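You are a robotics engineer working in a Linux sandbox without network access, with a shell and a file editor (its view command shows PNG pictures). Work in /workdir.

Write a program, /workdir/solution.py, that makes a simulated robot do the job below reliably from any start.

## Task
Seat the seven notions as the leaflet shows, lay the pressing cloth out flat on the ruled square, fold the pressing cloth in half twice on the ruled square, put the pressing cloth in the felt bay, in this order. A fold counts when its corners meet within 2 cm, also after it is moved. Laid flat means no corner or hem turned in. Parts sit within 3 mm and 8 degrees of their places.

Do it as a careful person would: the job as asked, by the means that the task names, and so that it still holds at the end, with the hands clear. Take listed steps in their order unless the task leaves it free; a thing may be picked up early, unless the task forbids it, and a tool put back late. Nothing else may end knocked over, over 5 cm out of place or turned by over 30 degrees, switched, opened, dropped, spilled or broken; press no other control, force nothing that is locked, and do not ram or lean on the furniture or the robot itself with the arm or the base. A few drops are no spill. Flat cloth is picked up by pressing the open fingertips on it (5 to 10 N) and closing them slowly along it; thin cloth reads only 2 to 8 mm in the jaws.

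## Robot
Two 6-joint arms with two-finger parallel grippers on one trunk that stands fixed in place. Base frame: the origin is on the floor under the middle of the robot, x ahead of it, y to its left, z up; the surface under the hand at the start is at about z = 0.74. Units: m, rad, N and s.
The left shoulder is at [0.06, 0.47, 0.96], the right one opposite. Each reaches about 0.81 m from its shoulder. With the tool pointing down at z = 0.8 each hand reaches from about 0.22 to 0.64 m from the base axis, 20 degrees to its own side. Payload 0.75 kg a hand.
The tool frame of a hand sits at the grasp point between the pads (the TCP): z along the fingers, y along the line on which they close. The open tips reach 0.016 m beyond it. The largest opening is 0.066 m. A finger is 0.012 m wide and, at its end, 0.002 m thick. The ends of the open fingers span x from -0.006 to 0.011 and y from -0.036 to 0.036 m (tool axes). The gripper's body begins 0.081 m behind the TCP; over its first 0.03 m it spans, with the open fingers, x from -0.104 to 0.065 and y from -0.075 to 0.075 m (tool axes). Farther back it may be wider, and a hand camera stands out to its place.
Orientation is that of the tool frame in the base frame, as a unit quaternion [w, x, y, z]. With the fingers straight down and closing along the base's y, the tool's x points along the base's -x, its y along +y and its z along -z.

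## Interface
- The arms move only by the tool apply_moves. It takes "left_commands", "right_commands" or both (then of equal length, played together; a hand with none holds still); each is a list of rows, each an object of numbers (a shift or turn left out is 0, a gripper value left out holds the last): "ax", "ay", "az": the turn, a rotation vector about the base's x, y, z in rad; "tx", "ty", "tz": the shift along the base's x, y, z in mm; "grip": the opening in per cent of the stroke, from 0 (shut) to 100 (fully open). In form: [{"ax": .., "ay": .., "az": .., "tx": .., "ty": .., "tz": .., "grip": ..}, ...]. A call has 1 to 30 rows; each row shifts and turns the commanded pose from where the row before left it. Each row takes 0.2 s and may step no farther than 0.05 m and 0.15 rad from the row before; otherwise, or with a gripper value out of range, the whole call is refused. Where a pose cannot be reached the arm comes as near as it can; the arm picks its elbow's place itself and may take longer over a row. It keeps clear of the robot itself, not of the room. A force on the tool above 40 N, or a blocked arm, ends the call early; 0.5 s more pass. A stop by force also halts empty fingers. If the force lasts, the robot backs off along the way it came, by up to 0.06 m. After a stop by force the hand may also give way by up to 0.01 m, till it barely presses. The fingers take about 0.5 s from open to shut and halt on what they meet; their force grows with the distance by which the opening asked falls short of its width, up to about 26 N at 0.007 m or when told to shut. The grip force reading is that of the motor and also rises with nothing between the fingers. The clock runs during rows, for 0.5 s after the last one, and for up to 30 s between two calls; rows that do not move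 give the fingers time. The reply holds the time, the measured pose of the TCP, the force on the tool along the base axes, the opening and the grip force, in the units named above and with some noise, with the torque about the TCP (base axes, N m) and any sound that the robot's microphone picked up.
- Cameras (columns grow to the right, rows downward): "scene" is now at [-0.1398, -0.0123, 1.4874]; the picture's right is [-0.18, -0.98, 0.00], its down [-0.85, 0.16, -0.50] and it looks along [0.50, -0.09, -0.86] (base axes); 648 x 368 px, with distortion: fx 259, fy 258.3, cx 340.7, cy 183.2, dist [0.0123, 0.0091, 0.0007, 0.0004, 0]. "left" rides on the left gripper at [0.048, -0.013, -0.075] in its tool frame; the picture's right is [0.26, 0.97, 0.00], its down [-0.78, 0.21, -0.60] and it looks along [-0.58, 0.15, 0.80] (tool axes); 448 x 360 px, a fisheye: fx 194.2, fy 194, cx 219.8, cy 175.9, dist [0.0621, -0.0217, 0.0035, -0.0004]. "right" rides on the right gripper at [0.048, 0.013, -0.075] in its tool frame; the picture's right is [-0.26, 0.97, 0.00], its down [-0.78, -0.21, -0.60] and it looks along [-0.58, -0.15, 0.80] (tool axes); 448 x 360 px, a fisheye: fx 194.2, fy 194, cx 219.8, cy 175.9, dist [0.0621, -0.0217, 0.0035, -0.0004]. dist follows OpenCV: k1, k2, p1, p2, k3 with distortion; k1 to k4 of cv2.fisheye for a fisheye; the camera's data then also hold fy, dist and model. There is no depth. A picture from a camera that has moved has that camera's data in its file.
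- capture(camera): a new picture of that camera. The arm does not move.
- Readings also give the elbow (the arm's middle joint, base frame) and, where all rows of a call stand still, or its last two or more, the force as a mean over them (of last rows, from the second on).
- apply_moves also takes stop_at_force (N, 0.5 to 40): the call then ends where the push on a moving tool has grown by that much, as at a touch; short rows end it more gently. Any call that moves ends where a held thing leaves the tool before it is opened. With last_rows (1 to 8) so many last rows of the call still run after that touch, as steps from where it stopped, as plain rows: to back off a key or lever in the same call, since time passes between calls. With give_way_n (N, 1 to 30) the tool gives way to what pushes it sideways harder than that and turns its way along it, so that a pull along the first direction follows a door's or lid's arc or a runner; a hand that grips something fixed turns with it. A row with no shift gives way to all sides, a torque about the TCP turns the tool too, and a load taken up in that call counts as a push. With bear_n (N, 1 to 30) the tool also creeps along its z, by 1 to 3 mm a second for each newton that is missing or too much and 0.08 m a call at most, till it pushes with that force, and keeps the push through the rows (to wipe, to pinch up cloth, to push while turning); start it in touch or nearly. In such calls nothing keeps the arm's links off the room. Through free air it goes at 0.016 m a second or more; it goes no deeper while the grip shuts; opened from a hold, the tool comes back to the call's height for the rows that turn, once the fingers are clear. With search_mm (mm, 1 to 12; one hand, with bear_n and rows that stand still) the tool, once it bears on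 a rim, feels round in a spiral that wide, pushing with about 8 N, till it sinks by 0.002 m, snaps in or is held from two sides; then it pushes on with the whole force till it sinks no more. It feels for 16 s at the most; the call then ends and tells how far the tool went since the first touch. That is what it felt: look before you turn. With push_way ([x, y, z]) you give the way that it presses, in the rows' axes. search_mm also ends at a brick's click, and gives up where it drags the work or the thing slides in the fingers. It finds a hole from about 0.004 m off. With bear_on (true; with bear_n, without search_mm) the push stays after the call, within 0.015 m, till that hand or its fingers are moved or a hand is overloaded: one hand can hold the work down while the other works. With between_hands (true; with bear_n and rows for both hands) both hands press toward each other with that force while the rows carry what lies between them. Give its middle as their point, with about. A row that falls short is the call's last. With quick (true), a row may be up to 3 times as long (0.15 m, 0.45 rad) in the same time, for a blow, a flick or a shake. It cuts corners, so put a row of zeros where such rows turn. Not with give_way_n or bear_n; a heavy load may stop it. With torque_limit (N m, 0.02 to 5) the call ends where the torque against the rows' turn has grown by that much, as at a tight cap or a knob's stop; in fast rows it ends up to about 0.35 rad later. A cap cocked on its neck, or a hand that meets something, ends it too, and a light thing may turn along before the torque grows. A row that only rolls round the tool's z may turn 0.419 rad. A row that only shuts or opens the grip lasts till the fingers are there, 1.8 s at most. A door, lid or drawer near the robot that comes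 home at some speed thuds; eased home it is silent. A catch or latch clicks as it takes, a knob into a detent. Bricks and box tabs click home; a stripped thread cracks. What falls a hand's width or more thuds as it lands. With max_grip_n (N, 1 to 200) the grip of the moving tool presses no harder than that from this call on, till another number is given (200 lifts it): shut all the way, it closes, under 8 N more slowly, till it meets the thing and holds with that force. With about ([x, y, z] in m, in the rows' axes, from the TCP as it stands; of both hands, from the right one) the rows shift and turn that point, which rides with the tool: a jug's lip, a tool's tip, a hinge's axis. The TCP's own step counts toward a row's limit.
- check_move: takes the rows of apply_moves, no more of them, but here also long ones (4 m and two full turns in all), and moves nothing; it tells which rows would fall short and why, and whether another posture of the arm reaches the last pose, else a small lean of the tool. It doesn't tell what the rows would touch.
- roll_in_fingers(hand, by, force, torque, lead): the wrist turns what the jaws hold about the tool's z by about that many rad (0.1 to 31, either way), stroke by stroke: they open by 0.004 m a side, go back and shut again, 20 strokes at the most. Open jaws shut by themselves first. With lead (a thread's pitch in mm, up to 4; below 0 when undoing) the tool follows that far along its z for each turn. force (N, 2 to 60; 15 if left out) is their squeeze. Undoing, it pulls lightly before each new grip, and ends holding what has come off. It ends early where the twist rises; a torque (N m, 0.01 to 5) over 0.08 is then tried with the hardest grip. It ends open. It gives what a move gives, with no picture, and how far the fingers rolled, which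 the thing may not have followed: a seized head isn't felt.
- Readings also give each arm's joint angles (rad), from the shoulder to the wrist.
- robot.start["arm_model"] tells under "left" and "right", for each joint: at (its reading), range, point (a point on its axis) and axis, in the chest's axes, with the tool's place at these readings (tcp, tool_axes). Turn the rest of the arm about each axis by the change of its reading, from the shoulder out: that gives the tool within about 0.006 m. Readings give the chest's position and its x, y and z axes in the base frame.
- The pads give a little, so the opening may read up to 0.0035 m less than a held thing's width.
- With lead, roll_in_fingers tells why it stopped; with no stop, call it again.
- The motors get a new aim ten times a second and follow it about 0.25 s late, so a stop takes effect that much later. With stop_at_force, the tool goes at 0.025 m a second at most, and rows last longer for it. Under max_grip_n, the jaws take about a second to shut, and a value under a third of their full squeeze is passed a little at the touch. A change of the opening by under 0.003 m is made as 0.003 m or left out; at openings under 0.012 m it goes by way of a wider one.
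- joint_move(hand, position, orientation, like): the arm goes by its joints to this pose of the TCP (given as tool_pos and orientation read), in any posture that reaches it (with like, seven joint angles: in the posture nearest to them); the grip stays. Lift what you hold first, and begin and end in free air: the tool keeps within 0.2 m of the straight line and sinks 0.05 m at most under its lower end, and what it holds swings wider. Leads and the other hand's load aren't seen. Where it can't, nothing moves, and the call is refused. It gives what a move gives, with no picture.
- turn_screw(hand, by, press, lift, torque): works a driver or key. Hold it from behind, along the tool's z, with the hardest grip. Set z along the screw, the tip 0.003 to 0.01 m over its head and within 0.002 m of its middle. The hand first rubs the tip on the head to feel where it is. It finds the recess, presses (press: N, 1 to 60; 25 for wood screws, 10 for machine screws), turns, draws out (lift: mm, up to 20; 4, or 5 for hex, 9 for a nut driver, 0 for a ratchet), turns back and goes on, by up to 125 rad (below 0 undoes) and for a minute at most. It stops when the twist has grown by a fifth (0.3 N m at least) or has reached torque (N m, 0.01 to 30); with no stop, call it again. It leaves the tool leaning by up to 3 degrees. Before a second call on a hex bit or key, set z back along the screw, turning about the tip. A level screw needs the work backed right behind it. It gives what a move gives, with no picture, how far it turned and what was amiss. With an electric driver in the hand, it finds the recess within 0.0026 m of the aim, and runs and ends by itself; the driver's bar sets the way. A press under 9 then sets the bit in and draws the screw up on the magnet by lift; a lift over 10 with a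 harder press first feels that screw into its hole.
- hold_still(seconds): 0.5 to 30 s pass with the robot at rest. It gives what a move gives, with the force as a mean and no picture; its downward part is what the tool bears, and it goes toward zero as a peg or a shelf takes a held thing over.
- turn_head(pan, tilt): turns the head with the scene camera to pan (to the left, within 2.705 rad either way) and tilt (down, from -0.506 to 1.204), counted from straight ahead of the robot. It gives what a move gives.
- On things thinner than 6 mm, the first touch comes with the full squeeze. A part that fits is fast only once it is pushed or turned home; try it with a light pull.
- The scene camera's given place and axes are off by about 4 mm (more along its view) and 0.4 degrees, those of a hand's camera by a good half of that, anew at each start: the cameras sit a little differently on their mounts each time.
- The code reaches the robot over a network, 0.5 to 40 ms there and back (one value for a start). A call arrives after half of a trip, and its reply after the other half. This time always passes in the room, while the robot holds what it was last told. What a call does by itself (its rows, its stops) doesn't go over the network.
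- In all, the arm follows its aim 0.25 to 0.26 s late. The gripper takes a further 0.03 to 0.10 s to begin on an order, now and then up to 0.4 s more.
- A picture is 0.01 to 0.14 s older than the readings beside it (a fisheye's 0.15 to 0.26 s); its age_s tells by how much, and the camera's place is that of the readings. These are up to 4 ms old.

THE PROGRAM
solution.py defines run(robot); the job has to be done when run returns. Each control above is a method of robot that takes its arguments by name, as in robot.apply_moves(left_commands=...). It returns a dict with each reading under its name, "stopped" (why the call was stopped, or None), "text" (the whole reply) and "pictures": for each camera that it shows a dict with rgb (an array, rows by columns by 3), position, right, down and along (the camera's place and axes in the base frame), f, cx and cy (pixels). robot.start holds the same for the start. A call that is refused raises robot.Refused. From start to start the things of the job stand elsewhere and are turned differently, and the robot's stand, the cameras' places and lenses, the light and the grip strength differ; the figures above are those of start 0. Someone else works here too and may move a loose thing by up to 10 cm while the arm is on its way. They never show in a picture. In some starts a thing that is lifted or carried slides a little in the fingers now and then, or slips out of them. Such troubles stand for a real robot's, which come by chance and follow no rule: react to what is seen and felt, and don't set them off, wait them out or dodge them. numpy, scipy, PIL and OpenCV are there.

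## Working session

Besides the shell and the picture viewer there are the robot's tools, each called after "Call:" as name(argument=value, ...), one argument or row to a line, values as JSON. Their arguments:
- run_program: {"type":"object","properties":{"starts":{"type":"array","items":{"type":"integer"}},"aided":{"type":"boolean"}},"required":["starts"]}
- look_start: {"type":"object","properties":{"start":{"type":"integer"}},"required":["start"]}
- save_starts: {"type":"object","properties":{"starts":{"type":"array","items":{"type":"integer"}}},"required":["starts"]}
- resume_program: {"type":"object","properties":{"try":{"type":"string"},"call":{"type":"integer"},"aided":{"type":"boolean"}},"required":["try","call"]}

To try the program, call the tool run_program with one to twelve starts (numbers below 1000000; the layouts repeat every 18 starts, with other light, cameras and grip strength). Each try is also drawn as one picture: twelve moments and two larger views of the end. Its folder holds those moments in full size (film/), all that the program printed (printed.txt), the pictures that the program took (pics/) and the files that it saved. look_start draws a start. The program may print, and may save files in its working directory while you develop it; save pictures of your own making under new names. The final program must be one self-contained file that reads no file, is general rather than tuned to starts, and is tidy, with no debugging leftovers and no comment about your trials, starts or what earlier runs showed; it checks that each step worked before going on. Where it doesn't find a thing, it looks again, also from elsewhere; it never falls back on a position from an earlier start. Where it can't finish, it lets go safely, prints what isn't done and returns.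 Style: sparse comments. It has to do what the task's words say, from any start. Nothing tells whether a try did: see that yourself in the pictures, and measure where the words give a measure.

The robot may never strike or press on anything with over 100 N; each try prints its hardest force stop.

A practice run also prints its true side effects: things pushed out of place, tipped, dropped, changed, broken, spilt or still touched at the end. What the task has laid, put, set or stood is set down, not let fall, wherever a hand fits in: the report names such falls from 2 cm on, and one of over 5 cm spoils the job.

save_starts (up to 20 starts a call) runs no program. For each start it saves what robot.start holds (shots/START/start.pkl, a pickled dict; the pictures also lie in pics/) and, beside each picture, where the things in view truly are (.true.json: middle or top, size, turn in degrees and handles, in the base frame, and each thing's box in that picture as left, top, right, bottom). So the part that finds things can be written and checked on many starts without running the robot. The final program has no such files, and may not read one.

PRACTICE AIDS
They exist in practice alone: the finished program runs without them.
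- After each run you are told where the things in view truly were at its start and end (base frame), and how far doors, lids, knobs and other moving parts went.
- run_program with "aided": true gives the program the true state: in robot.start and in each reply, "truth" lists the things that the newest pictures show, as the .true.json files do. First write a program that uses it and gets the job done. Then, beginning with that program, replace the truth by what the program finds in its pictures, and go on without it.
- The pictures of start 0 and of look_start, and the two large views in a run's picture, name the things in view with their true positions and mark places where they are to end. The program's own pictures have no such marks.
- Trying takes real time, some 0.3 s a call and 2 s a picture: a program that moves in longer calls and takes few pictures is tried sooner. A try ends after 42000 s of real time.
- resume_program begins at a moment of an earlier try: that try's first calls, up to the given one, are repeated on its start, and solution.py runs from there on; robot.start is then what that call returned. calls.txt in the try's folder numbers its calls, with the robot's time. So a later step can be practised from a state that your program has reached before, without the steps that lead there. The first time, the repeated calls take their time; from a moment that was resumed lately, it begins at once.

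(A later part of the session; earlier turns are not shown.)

View /workdir/view/a.png

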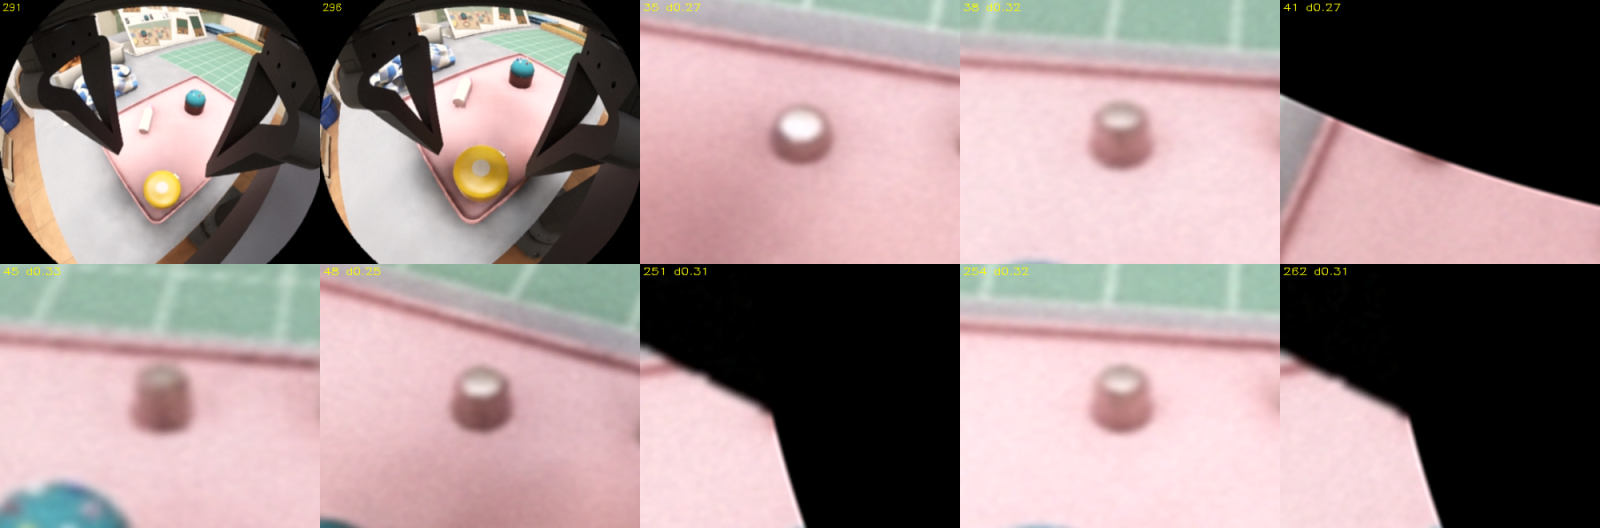

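```bash
cd /workdir && head -4 runs/086_start14/log.txt | cut -c1-200; cat > t_thim.py <<'E'
from dev import *
import glob,os
class R: pass
def sets():
  for r in sorted(glob.glob('runs/08[56]*'))+['runs/084_start0','runs/084_start7','runs/084_start11']:
    r=os.path.basename(r); V=[v for v in views(r) if v.fisheye]; cur=[]
    for v in V:
        if 'find_notions' in v.tag: v.clear=in_clear(v); cur.append(v)
        elif cur: break
    rig=R(); rig.mat=v.mat; c=tpos(cur[0],'felt bay','top'); rig.tray=flat_pose(c[0]-0.065,c[1],0,TABLE+BOARD)
    yield r,cur,floor_plan(rig)
class Thimble(Notion):
    def response(self, view, plan):
        uv = view.project(plan.points + UP * self.level)
        cue = sample(self.cue(*np.moveaxis(blur(view.rgb, 0.6), -1, 0)).astype(np.float32), uv)
        half = int(self.rings.max() / plan.cell) + 1
        radius = length(np.moveaxis(np.indices((2 * half + 1,) * 2) - half, 0, -1)) * plan.cell
        inner, outer = (((radius >= a) & (radius <= b)).astype(np.float32) for a, b in self.rings)
        inner/=inner.sum(); outer/=outer.sum(); F=lambda a,k: cv2.filter2D(a,-1,k)
        seen = (F(sample(view.clear, uv), outer) > 0.99) & (length(plan.points - view.pose.p) < 0.35)
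        m=F(cue,outer); rough=np.sqrt(np.maximum(F(cue*cue,outer)-m*m,0))
        dev=np.sqrt(np.maximum(F(cue*cue,inner)-2*m*F(cue,inner)+m*m,0))
        return np.tanh(dev-self.strict*rough)*seen, seen
if __name__=='__main__':
  n0=the_notions()[3]
  alt=[]
  for strict,rings in ((1.0,(12,(0,8),(17,21))),(1.5,(12,(0,8),(17,21))),(1.0,(12,(0,8),(14,18)))):
    alt.append(Thimble('t',n0.parts,glint,strict,rings,3,14,(10,14)))
  for r,V,plan in sets():
    P=[tpos(V[-1],m) for m in NAMES]; row=[]
    for n in [n0]+alt:
        S=sightings(n,V[:4],plan,12); T=[a for a,p in S if length((p.p-P[3])[:2])<0.007]
        Fa=[a for a,p in S if min(length((p.p-q)[:2]) for q in P)>0.03 and p.p[1]>V[0].mat.p[1]-0.2]
        row.append(f"{max(T+[0]):.2f}/{max(Fa+[0]):.2f}")
    print(r,*row)
E
time python3 t_thim.py
python3 - <<'E'
from dev import *
n=the_notions()[4]
for v in views('086_start14'):
    if v.call in (291,296):
        v.clear=in_clear(v); p=tpos(v,NAMES[4])-UP*0.011
        for d in (0,0.003):
            f=n.fit(v,v.clear,Pose(p+[d,0,0],np.eye(3)),[0.003,0.003,0.001,0,0,0],[6,4,2,2]); print(v.call,v.sure,f.shown,f.share,1e3*(f.pose.p-p))
        f=n.fit(v,v.clear,Pose(p,np.eye(3)),[0.003,0.003,0.003,0,0,0],[6,4,2,2]); print(v.call,f.shown,f.share,1e3*(f.pose.p-p))
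E
```

```text
== call 27 t 37.7 calibrated
47 found 16 [('blue ', 3), ('red r', 3), ('black', 1), ('thimb', 3), ('tape ', 2), ('pincu', 2), ('chalk', 2)]
   off [ 2.  -0.5 38.3] 1.0 [ 1.9 -0.3 36.7] 0.82
   off [-0.  -0.5 34.3] 0.2 [ 1.6 -0.5 36.7] 0.8
085_start1 0.57/0.00 0.37/0.15 0.36/0.00 0.00/0.00
085_start10 0.44/0.00 0.47/0.00 0.45/0.00 0.27/0.00
085_start12 0.73/0.00 0.24/0.29 0.65/0.26 0.23/0.21
085_start13 0.64/0.00 0.65/0.00 0.63/0.00 0.64/0.00
085_start14 0.53/0.00 0.30/0.00 0.57/0.00 0.33/0.00
085_start2 0.62/0.17 0.55/0.22 0.53/0.16 0.54/0.00
085_start3 0.35/0.00 0.00/0.18 0.00/0.16 0.00/0.17
085_start4 0.41/0.00 0.00/0.00 0.00/0.00 0.00/0.00
085_start5 0.44/0.14 0.00/0.20 0.00/0.19 0.00/0.18
085_start6 0.00/0.00 0.49/0.00 0.52/0.00 0.00/0.15
085_start8 0.59/0.00 0.53/0.22 0.30/0.20 0.00/0.19
085_start9 0.59/0.16 0.55/0.22 0.53/0.20 0.53/0.16
086_start1 0.48/0.00 0.34/0.27 0.33/0.22 0.00/0.00
086_start14 0.67/0.00 0.48/0.26 0.46/0.24 0.48/0.16
086_start15 0.61/0.00 0.00/0.20 0.00/0.19 0.00/0.18
086_start16 0.31/0.00 0.55/0.00 0.54/0.00 0.00/0.13
086_start17 0.64/0.17 0.63/0.32 0.62/0.28 0.60/0.00
086_start2 0.57/0.13 0.54/0.34 0.53/0.31 0.52/0.17
086_start4 0.00/0.00 0.00/0.19 0.00/0.17 0.00/0.00
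086_start6 0.00/0.00 0.40/0.23 0.38/0.21 0.00/0.19
084_start0 0.60/0.17 0.57/0.29 0.55/0.24 0.56/0.19
084_start7 0.64/0.00 0.57/0.20 0.57/0.18 0.56/0.16
084_start11 0.69/0.00 0.00/0.35 0.00/0.30 0.00/0.00
291 True 1.0 1.0 [ 3.2158 -1.1224 -5.1295]
291 True 1.0 1.0 [ 3.2192 -1.1274 -5.1388]
291 1.0 1.0 [ 3.3868 -1.2624 -5.7482]
296 True 1.0 0.3684210526315789 [0.036  0.9915 0.4403]
296 True 1.0 0.25263157894736843 [ 1.3431  0.4119 -0.3585]
296 1.0 0.37894736842105264 [-0.0611  1.0396  1.0378]
real	0m40.241s
user	0m39.047s
sys	0m1.164s
```

```bash
cd /workdir && cat > t_thim2.py <<'E'
from t_thim import *
def sight(notion, views, plan, count, W, second=None):
    R=[]
    for view in views:
        a,s=notion.response(view,plan)
        if second is not None:
            b,t=second.response(view,plan); a=np.maximum(a,0.8*b)
        R.append((a,s))
    responses, seen = map(np.array, zip(*R))
    responses = np.sort(np.where(seen, ndimage.maximum_filter(responses, (1, 3, 3)), -9), 0)[::-1][:3]
    w=(responses>-9)*np.array(W)[:len(responses),None,None]
    mean = (responses*w).sum(0) / (w.sum(0) + 0.1)
    mean = blur(mean, 1)
    peaks = np.argwhere((mean == ndimage.maximum_filter(mean, int(0.02 / plan.cell))) & (mean > 0.2))
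    found = []
    for index in sorted(map(tuple, peaks), key=lambda index: -mean[index])[:count]:
        fits = [notion.fit(view, view.clear, Pose(plan.points[index], np.eye(3)), [0.003, 0.003, 0.001, 0, 0, 0], [4, 2, 2])
                for view in views if length(plan.points[index] - view.pose.p) < 0.35]
        fits = sorted((fit for fit in fits if fit.shown > 0.7), key=lambda fit: -fit.share)[:3]
        share = np.mean([fit.share for fit in fits]) if fits else 0
        if share > 0.48 and mean[index] * share ** 2 > 0.12:
            found.append((mean[index] * share ** 2, Pose(np.median([fit.pose.p for fit in fits], 0), np.eye(3))))
    return sorted(found, key=lambda item: -item[0])
n0=the_notions()[3]; b=Thimble('t',n0.parts,glint,1.5,(12,(0,8),(17,21)),3,14,(10,14))
n1=Notion("thimble", n0.parts, glint, 0.5, (22, (0, 4), (7.5, 10)), 3, 14, (10, 14))
for r,V,plan in sets():
    P=[tpos(V[-1],m) for m in NAMES]; row=[]
    for n,W,sec,c in ((n0,[.33,.33,.33],None,30),(n0,[.6,.3,.1],None,30),(n0,[.33,.33,.33],b,30),(n0,[.5,.3,.2],b,30)):
        S=sight(n,V[:4],plan,c,W,sec); T=[a for a,p in S if length((p.p-P[3])[:2])<0.007]
        Fa=[(a,p.p) for a,p in S if min(length((p.p-q)[:2]) for q in P)>0.03 and p.p[1]>V[0].mat.p[1]-0.2]
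        row.append(f"{max(T+[0]):.2f}/{max([a for a,_ in Fa]+[0]):.2f}")
    print(r,*row,(1e2*V[0].mat.local(Fa[0][1])).round() if Fa else '')
E
time python3 t_thim2.py
```

```text
085_start1 0.57/0.00 0.64/0.00 0.60/0.00 0.63/0.00 
085_start10 0.44/0.00 0.49/0.00 0.42/0.00 0.44/0.00 
085_start12 0.73/0.00 0.75/0.00 0.73/0.20 0.74/0.00 
085_start13 0.64/0.00 0.72/0.00 0.67/0.00 0.71/0.00 
085_start14 0.53/0.00 0.57/0.00 0.55/0.00 0.57/0.00 
085_start2 0.62/0.17 0.69/0.18 0.60/0.17 0.64/0.18 [ 7. 42.  0.]
085_start3 0.35/0.00 0.37/0.00 0.35/0.00 0.36/0.00 
085_start4 0.41/0.00 0.45/0.00 0.41/0.00 0.44/0.00 
085_start5 0.44/0.14 0.45/0.15 0.44/0.15 0.45/0.16 [ 9. 47.  0.]
085_start6 0.38/0.00 0.46/0.00 0.47/0.00 0.51/0.00 
085_start8 0.59/0.00 0.64/0.16 0.59/0.16 0.62/0.17 [ 8. 48.  0.]
085_start9 0.59/0.16 0.65/0.17 0.62/0.16 0.64/0.17 [ 9. 47.  0.]
086_start1 0.48/0.00 0.55/0.00 0.51/0.18 0.54/0.19 [ 9. 47.  0.]
086_start14 0.67/0.00 0.71/0.00 0.67/0.19 0.70/0.20 [ 9. 47.  0.]
086_start15 0.61/0.00 0.64/0.00 0.61/0.15 0.63/0.15 [ 9. 47.  0.]
086_start16 0.31/0.00 0.37/0.15 0.42/0.00 0.44/0.00 
086_start17 0.64/0.17 0.70/0.18 0.64/0.22 0.68/0.24 [ 9. 47.  0.]
086_start2 0.57/0.15 0.63/0.17 0.58/0.25 0.61/0.27 [ 9. 47.  0.]
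086_start4 0.29/0.13 0.38/0.00 0.34/0.15 0.37/0.16 [ 7. 42.  0.]
086_start6 0.00/0.00 0.39/0.00 0.47/0.17 0.49/0.17 [ 9. 47.  0.]
084_start0 0.59/0.17 0.63/0.18 0.60/0.17 0.62/0.18 [ 7. 42.  0.]
084_start7 0.64/0.00 0.67/0.00 0.64/0.14 0.66/0.15 [ 8. 47.  0.]
084_start11 0.69/0.00 0.73/0.00 0.69/0.24 0.72/0.26 [ 9. 47.  0.]
real	0m54.490s
user	0m54.121s
sys	0m0.964s
```

```bash
cd /workdir && python3 - <<'E'
def rep(a,b):
    global s
    assert s.count(a)==1,(a,s.count(a)); s=s.replace(a,b)
s=open('src/f_notion_sight.py').read()
rep('''(1, 3, 3)), -9), 0)[-3:]
    mean = np.where(responses > -9, responses, 0).sum(0) / ((responses > -9).sum(0) + 0.3)
    mean = blur(mean, 1)
''','''(1, 3, 3)), -9), 0)[::-1][:3]
    weights = (responses > -9) * np.array([0.6, 0.3, 0.1])[:len(responses), None, None]
    mean = blur((responses * weights).sum(0) / (weights.sum(0) + 0.1), 1)
''')
rep("        self.seated = False\n","        self.seated, self.missed_at = False, []\n")
open('src/f_notion_sight.py','w').write(s)
s=open('src/f_notions.py').read()
rep('''sightings(notion, views, plan, 12) if rating > least
''','''sightings(notion, views, plan, 30)
                 if rating * 0.5 ** sum(length(pose.p - p) < 0.015 for p in notion.missed_at) > least
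''')
rep("place(notion, notion.thread, 0)","place(notion, notion.thread, 0.21 if len(views) < 8 else 0.12)")
rep("fit = notion.fit(view, view.clear, notion.pose, [0.003, 0.003, 0.001, 0, 0, 0], [6, 4, 2, 2])\n    return fit.pose if fit.shown > 0.7 and fit.share > 0.65 else None",
"""fits = [notion.fit(view, view.clear, notion.pose.shifted(UP * z), [0.003, 0.003, 0.002, 0, 0, 0], [8, 5, 3, 2]) for z in (0, -0.005, 0.005)]
    return next((fit.pose for fit in fits if fit.shown > 0.7 and fit.share > 0.65), None)""")
rep('''        if seen is None:
            return None
        notion.pose = Pose(at_h''','''        if seen is None:
            notion.missed_at.append(notion.pose.p)
            return None
        notion.pose = Pose(at_h''')
rep('''        fit = max([fit] + fits, key''','''        fits = [other for other in fits if abs((hand.local(other.pose(UP * notion.waist)) - notion.hold(UP * notion.waist))[0]) < 0.007]
        fit = max([fit] + fits, key''')
rep("(points)) > 0.008 for t","(points)) > 0.02 for t")
rep("if off[2] < notion.entry - 0.0025 and length(off[:2]) < 0.003 and tilt < 0.09:",
    "if off[2] < notion.entry - 0.0025 and length(off[:2]) < 0.0035 and tilt < (0.17 if notion.ringed else 0.09):")
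rep("notion.seated = fit.share > 0.5 and","notion.seated = fit.share > 0.4 and")
open('src/f_notions.py','w').write(s)
E
sed -i "s/08\[45\]/086/" t_hold.py; python3 t_hold.py | grep -v "pincushion err"; sed -i "s/085\*/08[56]*/" t_det3.py; python3 t_det3.py | cut -d' ' -f1,2,10-16 | tr '\n' ';'; ./x.sh e49.py
```

```text
086_start14 93 blue reel MOVED [-1.4 -1.6  9.2] 1 True
086_start14 125 red reel MOVED [-1.6  1.1 16.5] 1 True
086_start14 524 tape measure MOVED [-1.9 -1.1  4. ] 2 True
086_start4 295 thimble err [-3.8  1.5  5.9] tilt 17 2 True
086_start4 298 thimble err [-2.1  1.8  6.5] tilt 0 17 True
blue reel 54 [-0.5 -0.2  0.2  0. ] [0.8 0.7 0.5 0.8]
red reel 54 [-0.4 -0.  -0.   0. ] [0.9 1.  0.7 0.8]
black reel 48 [-0.5  0.1 -0.1  0. ] [0.9 0.6 0.7 0.9]
thimble 42 [-0.1  0.1 -0.  -0.3] [1.4 0.8 1.7 3.5]
tape measure 53 [ 0.3 -0.1  0.1 -0.2] [1.1 0.8 0.7 1. ]
pincushion 55 [ 0.5 -0.2  0.4  0.6] [2.8 0.7 2.  4.2]
chalk pen 37 [-0.6 -0.3  1.  -0.1] [1.4 0.8 0.8 0.7]
085_start1 3 [1, 3, 1, 0, 0, 0, 0]];085_start10 4 [1, 3, 1, 3, 3, 3, 3]];085_start12 4 [1, 2, 1, 0, 0, 0, 2]];085_start13 4 [1, 1, 0, 1, 2, 1, 2]];085_start14 15 [2, 3, 2, 0, 2, 1, 2]];085_start2 3 [0, 1, 0, 0, 1, 1, 0]];085_start3 5 [2, 4, 2, 4, 2, 1, 1]];085_start4 4 [2, 2, 2, 0, 1, 1, 1]];085_start5 3 [None, 1, 1, 0, 0, 0, 1]];085_start6 7 [1, 2, 2, 0, 0, 0, 0]];085_start8 7 [2, 0, 1, 0, 0, 0, 1]];085_start9 3 [2, 1, 1, 1, 2, 2, 3]];086_start1 3 [1, 4, 2, 0, 0, 0, 0]];086_start14 4 [2, 2, 1, 0, 2, 2, 1]];086_start15 4 [2, 1, 1, 0, 2, 1, 1]];086_start16 3 [1, 1, 2, 0, 1, 1, 0]];086_start17 3 [0, 2, 2, 1, None, 1, 2]];086_start2 3 [0, 1, 0, 0, 1, 1, 0]];086_start4 5 [1, 1, 3, 0, 1, 1, 0]];086_start6 5 [0, 0, 1, 1, 0, 0, 0]];084_start0 3 [1, 3, None, 1, 0, 1, 0]];084_start7 4 [2, 0, 1, 0, 1, 0, 0]];084_start11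 3 [0, 2, 0, 0, 0, 0, 3]];
```

Call:
run_program(
  starts=[6,14,18,19,20,21,22,23,25,29],
  aided=true,
)

```text
start 6: the program ran to its end; ended at 769 s after 544 calls; force stops 0; side effects: none; picture: runs/087_start6/film.png
truly, at the start (base frame, m): blue cotton reel middle [0.438, 0.187, 0.76], turned -99.0 degrees; red cotton reel middle [0.347, 0.37, 0.764], turned 47.0 degrees; black cotton reel middle [0.375, 0.297, 0.764], turned -90.0 degrees; tailors thimble middle [0.299, 0.167, 0.755], turned -105.0 degrees; round tape measure middle [0.279, 0.324, 0.755], turned -69.0 degrees; little pincushion middle [0.313, 0.25, 0.763], turned -54.0 degrees; chalk pen middle [0.242, 0.157, 0.776], turned -7.0 degrees; pressing cloth middle [0.519, 0.341, 0.756], its own corners [[0.473, 0.446, 0.741], [0.46, 0.3, 0.74], [0.577, 0.287, 0.741], [0.589, 0.436, 0.741]], 30% lying open; ruled square top [0.4, -0.08, 0.74], turned -90.0 degrees; felt bay top [0.475, -0.415, 0.748], turned -90.0 degrees; pink notions tray middle [0.325, 0.265, 0.746], turned -90.0 degrees
truly, at the end (base frame, m): blue cotton reel middle [0.32, -0.325, 0.768], turned -150.0 degrees; red cotton reel middle [0.32, -0.384, 0.768], turned -93.0 degrees; black cotton reel middle [0.319, -0.445, 0.768], turned 135.0 degrees; tailors thimble middle [0.319, -0.505, 0.759], turned 136.0 degrees; round tape measure middle [0.261, -0.335, 0.759], turned -90.0 degrees; little pincushion middle [0.26, -0.42, 0.767], turned -120.0 degrees; chalk pen middle [0.26, -0.499, 0.78], turned -80.0 degrees; pressing cloth middle [0.519, 0.341, 0.756], its own corners [[0.473, 0.446, 0.741], [0.46, 0.3, 0.74], [0.577, 0.287, 0.741], [0.589, 0.436, 0.741]], 30% lying open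; ruled square top [0.4, -0.08, 0.74], turned -90.0 degrees; felt bay top [0.473, -0.415, 0.748], turned -90.0 degrees; wooden fitting tray middle [0.408, -0.415, 0.758], turned -90.0 degrees; pink notions tray middle [0.325, 0.265, 0.746], turned -90.0 degrees; folded blue t-shirt middle [0.705, -0.469, 0.771], turned -89.0 degrees
107s:blu 1mm t0 | 172s:red 0mm t0 | 204s:bla FAIL | 253s:bla 1mm t0 | 319s:thi 1mm t0 | 386s:tap 1mm t0 y-90 | 452s:pin 2mm t0 | 456h:cha FAIL | 543s:cha 2mm t0

start 14: the program ran to its end; ended at 722 s after 512 calls; force stops 0; side effects: none; picture: runs/087_start14/film.png
truly, at the start (base frame, m): blue cotton reel middle [0.342, 0.06, 0.764], turned -137.0 degrees; red cotton reel middle [0.307, 0.25, 0.764], turned -177.0 degrees; black cotton reel middle [0.238, 0.152, 0.764], turned 111.0 degrees; tailors thimble middle [0.436, 0.11, 0.751], turned 168.0 degrees; round tape measure middle [0.253, 0.268, 0.755], turned 0.0 degrees; little pincushion middle [0.327, 0.124, 0.763], turned 93.0 degrees; chalk pen middle [0.319, 0.181, 0.776], turned 94.0 degrees; pressing cloth middle [0.52, 0.241, 0.756], its own corners [[0.473, 0.346, 0.741], [0.46, 0.2, 0.74], [0.578, 0.187, 0.741], [0.589, 0.336, 0.741]], 30% lying open; ruled square top [0.4, -0.18, 0.74], turned -90.0 degrees; felt bay top [0.475, -0.515, 0.748], turned -90.0 degrees; pink notions tray middle [0.313, 0.165, 0.746], turned -93.0 degrees; leaflet middle [0.714, -0.144, 0.873], turned -89.0 degrees; wooden fitting tray middle [0.41, -0.515, 0.758], turned -90.0 degrees
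truly, at the end (base frame, m): blue cotton reel middle [0.318, -0.426, 0.768], turned 156.0 degrees; red cotton reel middle [0.318, -0.486, 0.768], turned 65.0 degrees; black cotton reel middle [0.318, -0.546, 0.768], turned 112.0 degrees; tailors thimble middle [0.318, -0.606, 0.759], turned 44.0 degrees; round tape measure middle [0.259, -0.437, 0.759], turned -90.0 degrees; little pincushion middle [0.259, -0.521, 0.767], turned 8.0 degrees; chalk pen middle [0.26, -0.601, 0.78], turned -16.0 degrees; pressing cloth middle [0.52, 0.241, 0.756], its own corners [[0.473, 0.346, 0.741], [0.46, 0.2, 0.74], [0.578, 0.187, 0.741], [0.589, 0.336, 0.741]], 30% lying open; ruled square top [0.4, -0.18, 0.74], turned -90.0 degrees; felt bay top [0.472, -0.516, 0.748], turned -90.0 degrees; wooden fitting tray middle [0.407, -0.516, 0.758], turned -90.0 degrees; pink notions tray middle [0.313, 0.165, 0.746], turned -93.0 degrees; folded blue t-shirt middle [0.705, -0.57, 0.771], turned -89.0 degrees
119s:blu 0mm t0 | 183s:red 1mm t0 | 245s:bla 1mm t0 | 306s:thi 1mm t0 | 381s:tap 1mm t0 y-90 | 448s:pin 1mm t0 | 511s:cha 1mm t0

start 18: the program ran to its end; ended at 703 s after 489 calls; force stops 0; side effects: none; picture: runs/087_start18/film.png
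truly, at the start (base frame, m): blue cotton reel middle [0.363, 0.155, 0.764], turned 179.0 degrees; red cotton reel middle [0.37, 0.352, 0.764], turned -89.0 degrees; black cotton reel middle [0.392, 0.268, 0.764], turned 78.0 degrees; tailors thimble middle [0.297, 0.219, 0.755], turned 163.0 degrees; round tape measure middle [0.281, 0.357, 0.755], turned 74.0 degrees; little pincushion middle [0.293, 0.271, 0.763], turned -150.0 degrees; chalk pen middle [0.311, 0.174, 0.776], turned 47.0 degrees; pressing cloth middle [0.52, 0.341, 0.756], its own corners [[0.473, 0.446, 0.741], [0.46, 0.3, 0.74], [0.578, 0.287, 0.741], [0.589, 0.436, 0.741]], 30% lying open; ruled square top [0.4, -0.08, 0.74], turned -90.0 degrees; felt bay top [0.475, -0.415, 0.748], turned -90.0 degrees; pink notions tray middle [0.323, 0.255, 0.746], turned -89.0 degrees; leaflet middle [0.691, -0.06, 0.873], turned -84.0 degrees; patched orange t-shirt middle [0.756, 0.321, 0.778], its own corners (two of the hem, then the upper outer ends) [[0.786, 0.298, 0.745], [0.728, 0.309, 0.745], [0.661, 0.288, 0.745], [0.806, 0.364, 0.745]], the middle of its top edge [0.721, 0.325, 0.804], 17% lying open; mending basket middle [0.745, 0.315, 0.767], turned -90.0 degrees; wooden fitting tray middle [0.41, -0.415, 0.758], turned -90.0 degrees
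truly, at the end (base frame, m): blue cotton reel middle [0.319, -0.324, 0.768], turned 139.0 degrees; red cotton reel middle [0.319, -0.384, 0.768], turned 123.0 degrees; black cotton reel middle [0.318, -0.444, 0.768], turned -42.0 degrees; tailors thimble middle [0.318, -0.504, 0.759], turned 53.0 degrees; round tape measure middle [0.26, -0.333, 0.759], turned -91.0 degrees; little pincushion middle [0.259, -0.418, 0.767], turned 134.0 degrees; chalk pen middle [0.26, -0.498, 0.78], turned -33.0 degrees; pressing cloth middle [0.52, 0.341, 0.756], its own corners [[0.473, 0.446, 0.741], [0.46, 0.3, 0.74], [0.578, 0.287, 0.741], [0.589, 0.436, 0.741]], 30% lying open; ruled square top [0.4, -0.08, 0.74], turned -90.0 degrees; felt bay top [0.472, -0.414, 0.748], turned -90.0 degrees; wooden fitting tray middle [0.407, -0.414, 0.758], turned -90.0 degrees; pink notions tray middle [0.323, 0.255, 0.746], turned -89.0 degrees; folded blue t-shirt middle [0.705, -0.47, 0.771], turned -89.0 degrees
119s:blu 1mm t0 | 182s:red 0mm t0 | 241s:bla 1mm t0 | 303s:thi 1mm t0 | 366s:tap 1mm t0 y-90 | 428s:pin 2mm t0 | 488s:cha 1mm t0

start 19: the program ran to its end; ended at 688 s after 476 calls; force stops 0; side effects: none; picture: runs/087_start19/film.png
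truly, at the start (base frame, m): blue cotton reel middle [0.292, 0.122, 0.764], turned 109.0 degrees; red cotton reel middle [0.392, 0.318, 0.764], turned -97.0 degrees; black cotton reel middle [0.354, 0.274, 0.764], turned 96.0 degrees; tailors thimble middle [0.338, 0.137, 0.755], turned -102.0 degrees; round tape measure middle [0.301, 0.314, 0.755], turned -97.0 degrees; little pincushion middle [0.29, 0.23, 0.763], turned -97.0 degrees; chalk pen middle [0.244, 0.203, 0.776], turned -31.0 degrees; pressing cloth middle [0.52, 0.291, 0.756], its own corners [[0.473, 0.396, 0.741], [0.46, 0.25, 0.74], [0.578, 0.237, 0.741], [0.589, 0.386, 0.741]], 30% lying open; ruled square top [0.4, -0.13, 0.74], turned -90.0 degrees; felt bay top [0.475, -0.465, 0.748], turned -90.0 degrees; pink notions tray middle [0.33, 0.23, 0.746], turned -97.0 degrees; patched orange t-shirt middle [0.756, 0.271, 0.778], its own corners (two of the hem, then the upper outer ends) [[0.786, 0.248, 0.745], [0.728, 0.259, 0.745], [0.661, 0.238, 0.745], [0.806, 0.314, 0.745]], the middle of its top edge [0.721, 0.275, 0.804], 17% lying open; mending basket middle [0.745, 0.265, 0.767], turned -90.0 degrees
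truly, at the end (base frame, m): blue cotton reel middle [0.321, -0.376, 0.768], turned 20.0 degrees; red cotton reel middle [0.32, -0.437, 0.768], turned 99.0 degrees; black cotton reel middle [0.32, -0.496, 0.768], turned -34.0 degrees; tailors thimble middle [0.32, -0.557, 0.759], turned 140.0 degrees; round tape measure middle [0.261, -0.386, 0.759], turned -90.0 degrees; little pincushion middle [0.262, -0.471, 0.767], turned 157.0 degrees; chalk pen middle [0.262, -0.552, 0.78], turned -121.0 degrees; pressing cloth middle [0.52, 0.291, 0.756], its own corners [[0.473, 0.396, 0.741], [0.46, 0.25, 0.74], [0.578, 0.237, 0.741], [0.589, 0.386, 0.741]], 30% lying open; ruled square top [0.4, -0.13, 0.74], turned -90.0 degrees; felt bay top [0.474, -0.466, 0.748], turned -90.0 degrees; wooden fitting tray middle [0.409, -0.466, 0.758], turned -90.0 degrees; pink notions tray middle [0.33, 0.23, 0.746], turned -97.0 degrees; folded blue t-shirt middle [0.705, -0.52, 0.771], turned -89.0 degrees
103s:blu 1mm t0 | 166s:red 1mm t0 | 223s:bla 2mm t0 | 283s:thi 3mm t0 | 349s:tap 1mm t0 y-90 | 413s:pin 2mm t0 | 475s:cha 2mm t0

start 20: the program ran to its end; ended at 724 s after 504 calls; force stops 0; side effects: none; picture: runs/087_start20/film.png
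truly, at the start (base frame, m): blue cotton reel middle [0.504, 0.128, 0.76], turned -159.0 degrees; red cotton reel middle [0.417, 0.139, 0.764], turned 53.0 degrees; black cotton reel middle [0.287, 0.176, 0.764], turned 87.0 degrees; tailors thimble middle [0.336, 0.159, 0.755], turned -97.0 degrees; round tape measure middle [0.391, 0.29, 0.755], turned 160.0 degrees; little pincushion middle [0.298, 0.286, 0.763], turned 33.0 degrees; chalk pen middle [0.301, 0.13, 0.776], turned -168.0 degrees; pressing cloth middle [0.57, 0.291, 0.756], its own corners [[0.523, 0.396, 0.741], [0.51, 0.25, 0.74], [0.628, 0.237, 0.741], [0.639, 0.386, 0.741]], 30% lying open; ruled square top [0.45, -0.13, 0.74], turned -90.0 degrees; felt bay top [0.525, -0.465, 0.748], turned -90.0 degrees; pink notions tray middle [0.362, 0.234, 0.746], turned -92.0 degrees; wooden fitting tray middle [0.46, -0.465, 0.758], turned -90.0 degrees; leaflet middle [0.804, -0.168, 0.873], turned -88.0 degrees
truly, at the end (base frame, m): blue cotton reel middle [0.368, -0.376, 0.768], turned 126.0 degrees; red cotton reel middle [0.369, -0.436, 0.768], turned -77.0 degrees; black cotton reel middle [0.369, -0.496, 0.768], turned -12.0 degrees; tailors thimble middle [0.369, -0.556, 0.759], turned 87.0 degrees; round tape measure middle [0.309, -0.386, 0.759], turned -91.0 degrees; little pincushion middle [0.31, -0.472, 0.767], turned -53.0 degrees; chalk pen middle [0.31, -0.552, 0.78], turned 105.0 degrees; pressing cloth middle [0.57, 0.291, 0.756], its own corners [[0.523, 0.396, 0.741], [0.51, 0.25, 0.74], [0.628, 0.237, 0.741], [0.639, 0.386, 0.741]], 30% lying open; ruled square top [0.45, -0.13, 0.74], turned -90.0 degrees; felt bay top [0.522, -0.465, 0.748], turned -90.0 degrees;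 wooden fitting tray middle [0.457, -0.466, 0.758], turned -90.0 degrees; pink notions tray middle [0.362, 0.234, 0.746], turned -92.0 degrees
116s:blu 1mm t0 | 182s:red 1mm t0 | 243s:bla 1mm t0 | 312s:thi 2mm t0 | 381s:tap 0mm t0 y-91 | 439s:pin 1mm t0 | 503s:cha 1mm t0

start 21: the program ran to its end; ended at 689 s after 481 calls; force stops 0; side effects: none; picture: runs/087_start21/film.png
truly, at the start (base frame, m): blue cotton reel middle [0.334, 0.115, 0.764], turned -46.0 degrees; red cotton reel middle [0.315, 0.236, 0.764], turned -20.0 degrees; black cotton reel middle [0.345, 0.179, 0.764], turned -22.0 degrees; tailors thimble middle [0.392, 0.263, 0.755], turned -48.0 degrees; round tape measure middle [0.455, 0.065, 0.751], turned -150.0 degrees; little pincushion middle [0.266, 0.125, 0.763], turned 104.0 degrees; chalk pen middle [0.252, 0.062, 0.776], turned -48.0 degrees; pressing cloth middle [0.52, 0.241, 0.756], its own corners [[0.473, 0.346, 0.741], [0.46, 0.2, 0.74], [0.578, 0.187, 0.741], [0.589, 0.336, 0.741]], 30% lying open; ruled square top [0.4, -0.18, 0.74], turned -90.0 degrees; felt bay top [0.475, -0.515, 0.748], turned -90.0 degrees; pink notions tray middle [0.312, 0.165, 0.746], turned -90.0 degrees; leaflet middle [0.701, -0.163, 0.873], turned -93.0 degrees
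truly, at the end (base frame, m): blue cotton reel middle [0.319, -0.426, 0.768], turned -112.0 degrees; red cotton reel middle [0.32, -0.485, 0.768], turned -135.0 degrees; black cotton reel middle [0.32, -0.546, 0.768], turned -142.0 degrees; tailors thimble middle [0.319, -0.606, 0.759], turned 168.0 degrees; round tape measure middle [0.26, -0.436, 0.759], turned -88.0 degrees; little pincushion middle [0.261, -0.521, 0.767], turned 26.0 degrees; chalk pen middle [0.26, -0.601, 0.78], turned -150.0 degrees; pressing cloth middle [0.52, 0.241, 0.756], its own corners [[0.473, 0.346, 0.741], [0.46, 0.2, 0.74], [0.578, 0.187, 0.741], [0.589, 0.336, 0.741]], 30% lying open; ruled square top [0.4, -0.18, 0.74], turned -90.0 degrees; felt bay top [0.473, -0.515, 0.748], turned -90.0 degrees; wooden fitting tray middle [0.408, -0.515, 0.758], turned -90.0 degrees; pink notions tray middle [0.312, 0.164, 0.746], turned -90.0 degrees; folded blue t-shirt middle [0.705, -0.57, 0.771], turned -89.0 degrees
54h:blu FAIL | 127s:blu 0mm t0 | 193s:red 1mm t0 | 256s:bla 0mm t0 | 320s:thi 1mm t0 | 385s:tap 2mm t0 y-88 | 447s:pin 0mm t0 | 480s:cha 1mm t0

start 22: the program ran to its end; ended at 750 s after 539 calls; force stops 0; side effects: none; picture: runs/087_start22/film.png
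truly, at the start (base frame, m): blue cotton reel middle [0.434, 0.161, 0.764], turned 82.0 degrees; red cotton reel middle [0.382, 0.104, 0.764], turned 111.0 degrees; black cotton reel middle [0.446, 0.226, 0.764], turned 150.0 degrees; tailors thimble middle [0.295, 0.111, 0.755], turned 57.0 degrees; round tape measure middle [0.352, 0.318, 0.755], turned 94.0 degrees; little pincushion middle [0.322, 0.226, 0.763], turned 37.0 degrees; chalk pen middle [0.349, 0.177, 0.776], turned -177.0 degrees; pressing cloth middle [0.569, 0.291, 0.756], its own corners [[0.523, 0.396, 0.741], [0.51, 0.25, 0.74], [0.628, 0.237, 0.741], [0.639, 0.386, 0.741]], 30% lying open; ruled square top [0.45, -0.13, 0.74], turned -90.0 degrees; felt bay top [0.525, -0.465, 0.748], turned -90.0 degrees; pink notions tray middle [0.375, 0.215, 0.746], turned -90.0 degrees
truly, at the end (base frame, m): blue cotton reel middle [0.365, -0.373, 0.768], turned 15.0 degrees; red cotton reel middle [0.365, -0.432, 0.768], turned -8.0 degrees; black cotton reel middle [0.365, -0.493, 0.768], turned 22.0 degrees; tailors thimble middle [0.364, -0.552, 0.759], turned -58.0 degrees; round tape measure middle [0.306, -0.383, 0.759], turned -93.0 degrees; little pincushion middle [0.306, -0.468, 0.767], turned -42.0 degrees; chalk pen middle [0.306, -0.548, 0.78], turned 87.0 degrees; pressing cloth middle [0.569, 0.291, 0.756], its own corners [[0.523, 0.396, 0.741], [0.51, 0.25, 0.74], [0.628, 0.237, 0.741], [0.639, 0.386, 0.741]], 30% lying open; ruled square top [0.45, -0.13, 0.74], turned -90.0 degrees; felt bay top [0.518, -0.463, 0.748], turned -90.0 degrees; wooden fitting tray middle [0.453, -0.463, 0.758], turned -90.0 degrees; pink notions tray middle [0.375, 0.216, 0.746], turned -90.0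 degrees
121s:blu 1mm t0 | 190s:red 1mm t0 | 254s:bla 2mm t0 | 277h:thi FAIL | 350s:thi 2mm t0 | 419s:tap 2mm t0 y-92 | 481s:pin 2mm t0 | 538s:cha 1mm t0

start 23: the program ran to its end; ended at 706 s after 513 calls; force stops 0; side effects: none; picture: runs/087_start23/film.png
truly, at the start (base frame, m): blue cotton reel middle [0.321, 0.177, 0.764], turned 115.0 degrees; red cotton reel middle [0.451, 0.204, 0.76], turned -140.0 degrees; black cotton reel middle [0.346, 0.337, 0.764], turned -41.0 degrees; tailors thimble middle [0.394, 0.249, 0.755], turned -153.0 degrees; round tape measure middle [0.272, 0.31, 0.755], turned -87.0 degrees; little pincushion middle [0.252, 0.217, 0.763], turned -31.0 degrees; chalk pen middle [0.322, 0.259, 0.776], turned -27.0 degrees; pressing cloth middle [0.52, 0.341, 0.756], its own corners [[0.473, 0.446, 0.741], [0.46, 0.3, 0.74], [0.578, 0.287, 0.741], [0.589, 0.436, 0.741]], 30% lying open; ruled square top [0.4, -0.08, 0.74], turned -90.0 degrees; felt bay top [0.475, -0.415, 0.748], turned -90.0 degrees; pink notions tray middle [0.316, 0.232, 0.746], turned -87.0 degrees
truly, at the end (base frame, m): blue cotton reel middle [0.315, -0.328, 0.768], turned 68.0 degrees; red cotton reel middle [0.315, -0.387, 0.768], turned -174.0 degrees; black cotton reel middle [0.315, -0.447, 0.768], turned -175.0 degrees; tailors thimble middle [0.316, -0.508, 0.759], turned 81.0 degrees; round tape measure middle [0.256, -0.338, 0.759], turned -88.0 degrees; little pincushion middle [0.257, -0.423, 0.767], turned -86.0 degrees; chalk pen middle [0.257, -0.503, 0.78], turned -125.0 degrees; pressing cloth middle [0.52, 0.341, 0.756], its own corners [[0.473, 0.446, 0.741], [0.46, 0.3, 0.74], [0.578, 0.287,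 0.741], [0.589, 0.436, 0.741]], 30% lying open; ruled square top [0.4, -0.08, 0.74], turned -90.0 degrees; felt bay top [0.469, -0.417, 0.748], turned -90.0 degrees; wooden fitting tray middle [0.404, -0.417, 0.758], turned -90.0 degrees; pink notions tray middle [0.316, 0.228, 0.746], turned -88.0 degrees
104s:blu 2mm t0 | 180s:red 4mm t0 | 244s:bla 4mm t0 | 312s:thi 5mm t0 | 381s:tap 4mm t0 y-88 | 445s:pin 4mm t0 | 512s:cha 4mm t0

start 25: the program ran to its end; ended at 712 s after 488 calls; force stops 0; side effects: none; picture: runs/087_start25/film.png
truly, at the start (base frame, m): blue cotton reel middle [0.395, 0.175, 0.764], turned -127.0 degrees; red cotton reel middle [0.454, 0.154, 0.76], turned 123.0 degrees; black cotton reel middle [0.283, 0.157, 0.764], turned -37.0 degrees; tailors thimble middle [0.269, 0.211, 0.755], turned -139.0 degrees; round tape measure middle [0.269, 0.373, 0.755], turned -46.0 degrees; little pincushion middle [0.379, 0.358, 0.763], turned 43.0 degrees; chalk pen middle [0.339, 0.217, 0.776], turned 13.0 degrees; pressing cloth middle [0.519, 0.341, 0.756], its own corners [[0.473, 0.446, 0.741], [0.46, 0.3, 0.74], [0.577, 0.287, 0.741], [0.589, 0.436, 0.741]], 30% lying open; ruled square top [0.4, -0.08, 0.74], turned -90.0 degrees; felt bay top [0.475, -0.415, 0.748], turned -90.0 degrees; pink notions tray middle [0.325, 0.265, 0.746], turned -90.0 degrees; leaflet middle [0.746, -0.087, 0.873], turned -104.0 degrees; wooden fitting tray middle [0.41, -0.415, 0.758], turned -90.0 degrees
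truly, at the end (base frame, m): blue cotton reel middle [0.32, -0.325, 0.768], turned 173.0 degrees; red cotton reel middle [0.321, -0.385, 0.768], turned -5.0 degrees; black cotton reel middle [0.32, -0.444, 0.768], turned -63.0 degrees; tailors thimble middle [0.321, -0.506, 0.759], turned 108.0 degrees; round tape measure middle [0.261, -0.335, 0.759], turned -90.0 degrees; little pincushion middle [0.262, -0.419, 0.767], turned -48.0 degrees; chalk pen middle [0.262, -0.499, 0.78], turned -77.0 degrees; pressing cloth middle [0.519, 0.341, 0.756], its own corners [[0.473, 0.446, 0.741], [0.46, 0.3, 0.74], [0.577, 0.287, 0.741], [0.589, 0.436, 0.741]], 30% lying open; ruled square top [0.4, -0.08, 0.74], turned -90.0 degrees; felt bay top [0.474, -0.415, 0.748], turned -90.0 degrees; wooden fitting tray middle [0.409, -0.415, 0.758], turned -90.0 degrees; pink notions tray middle [0.325, 0.265, 0.746], turned -90.0 degrees; folded blue t-shirt middle [0.705, -0.469, 0.771], turned -89.0 degrees
103s:blu 1mm t0 | 167s:red 1mm t0 | 227s:bla 0mm t0 | 290s:thi 2mm t0 | 353s:tap 2mm t0 y-89 | 418s:pin 1mm t0 | 487s:cha 1mm t0

start 29: the program ran to its end; ended at 693 s after 489 calls; force stops 0; side effects: none; picture: runs/087_start29/film.png
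truly, at the start (base frame, m): blue cotton reel middle [0.467, 0.17, 0.764], turned -87.0 degrees; red cotton reel middle [0.444, 0.344, 0.764], turned 172.0 degrees; black cotton reel middle [0.424, 0.225, 0.764], turned -81.0 degrees; tailors thimble middle [0.491, 0.253, 0.755], turned -68.0 degrees; round tape measure middle [0.346, 0.37, 0.755], turned 33.0 degrees; little pincushion middle [0.398, 0.175, 0.763], turned 92.0 degrees; chalk pen middle [0.521, 0.198, 0.772], turned 148.0 degrees; pressing cloth middle [0.62, 0.341, 0.756], its own corners [[0.573, 0.446, 0.741], [0.56, 0.3, 0.74], [0.678, 0.287, 0.741], [0.689, 0.436, 0.741]], 30% lying open; ruled square top [0.5, -0.08, 0.74], turned -90.0 degrees; felt bay top [0.575, -0.415, 0.748], turned -90.0 degrees; pink notions tray middle [0.412, 0.264, 0.746], turned -87.0 degrees
truly, at the end (base frame, m): blue cotton reel middle [0.416, -0.327, 0.768], turned -160.0 degrees; red cotton reel middle [0.416, -0.387, 0.768], turned 39.0 degrees; black cotton reel middle [0.417, -0.447, 0.768], turned -144.0 degrees; tailors thimble middle [0.417, -0.508, 0.759], turned -172.0 degrees; round tape measure middle [0.357, -0.338, 0.759], turned -90.0 degrees; little pincushion middle [0.358, -0.422, 0.767], turned 30.0 degrees; chalk pen middle [0.358, -0.502, 0.78], turned 58.0 degrees; pressing cloth middle [0.62, 0.341, 0.756], its own corners [[0.573, 0.446, 0.741], [0.56, 0.3, 0.74], [0.678, 0.287, 0.741], [0.689, 0.436, 0.741]], 30% lying open; ruled square top [0.5, -0.08, 0.74], turned -90.0 degrees; felt bay top [0.57, -0.415, 0.748], turned -90.0 degrees; wooden fitting tray middle [0.505, -0.416, 0.758], turned -90.0 degrees; pink notions tray middle [0.413, 0.264, 0.746], turned -88.0 degrees
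106s:blu 2mm t0 | 172s:red 3mm t0 | 236s:bla 3mm t0 | 295s:thi 3mm t0 | 360s:tap 3mm t0 y-90 | 419s:pin 3mm t0 | 488s:cha 3mm t0
```

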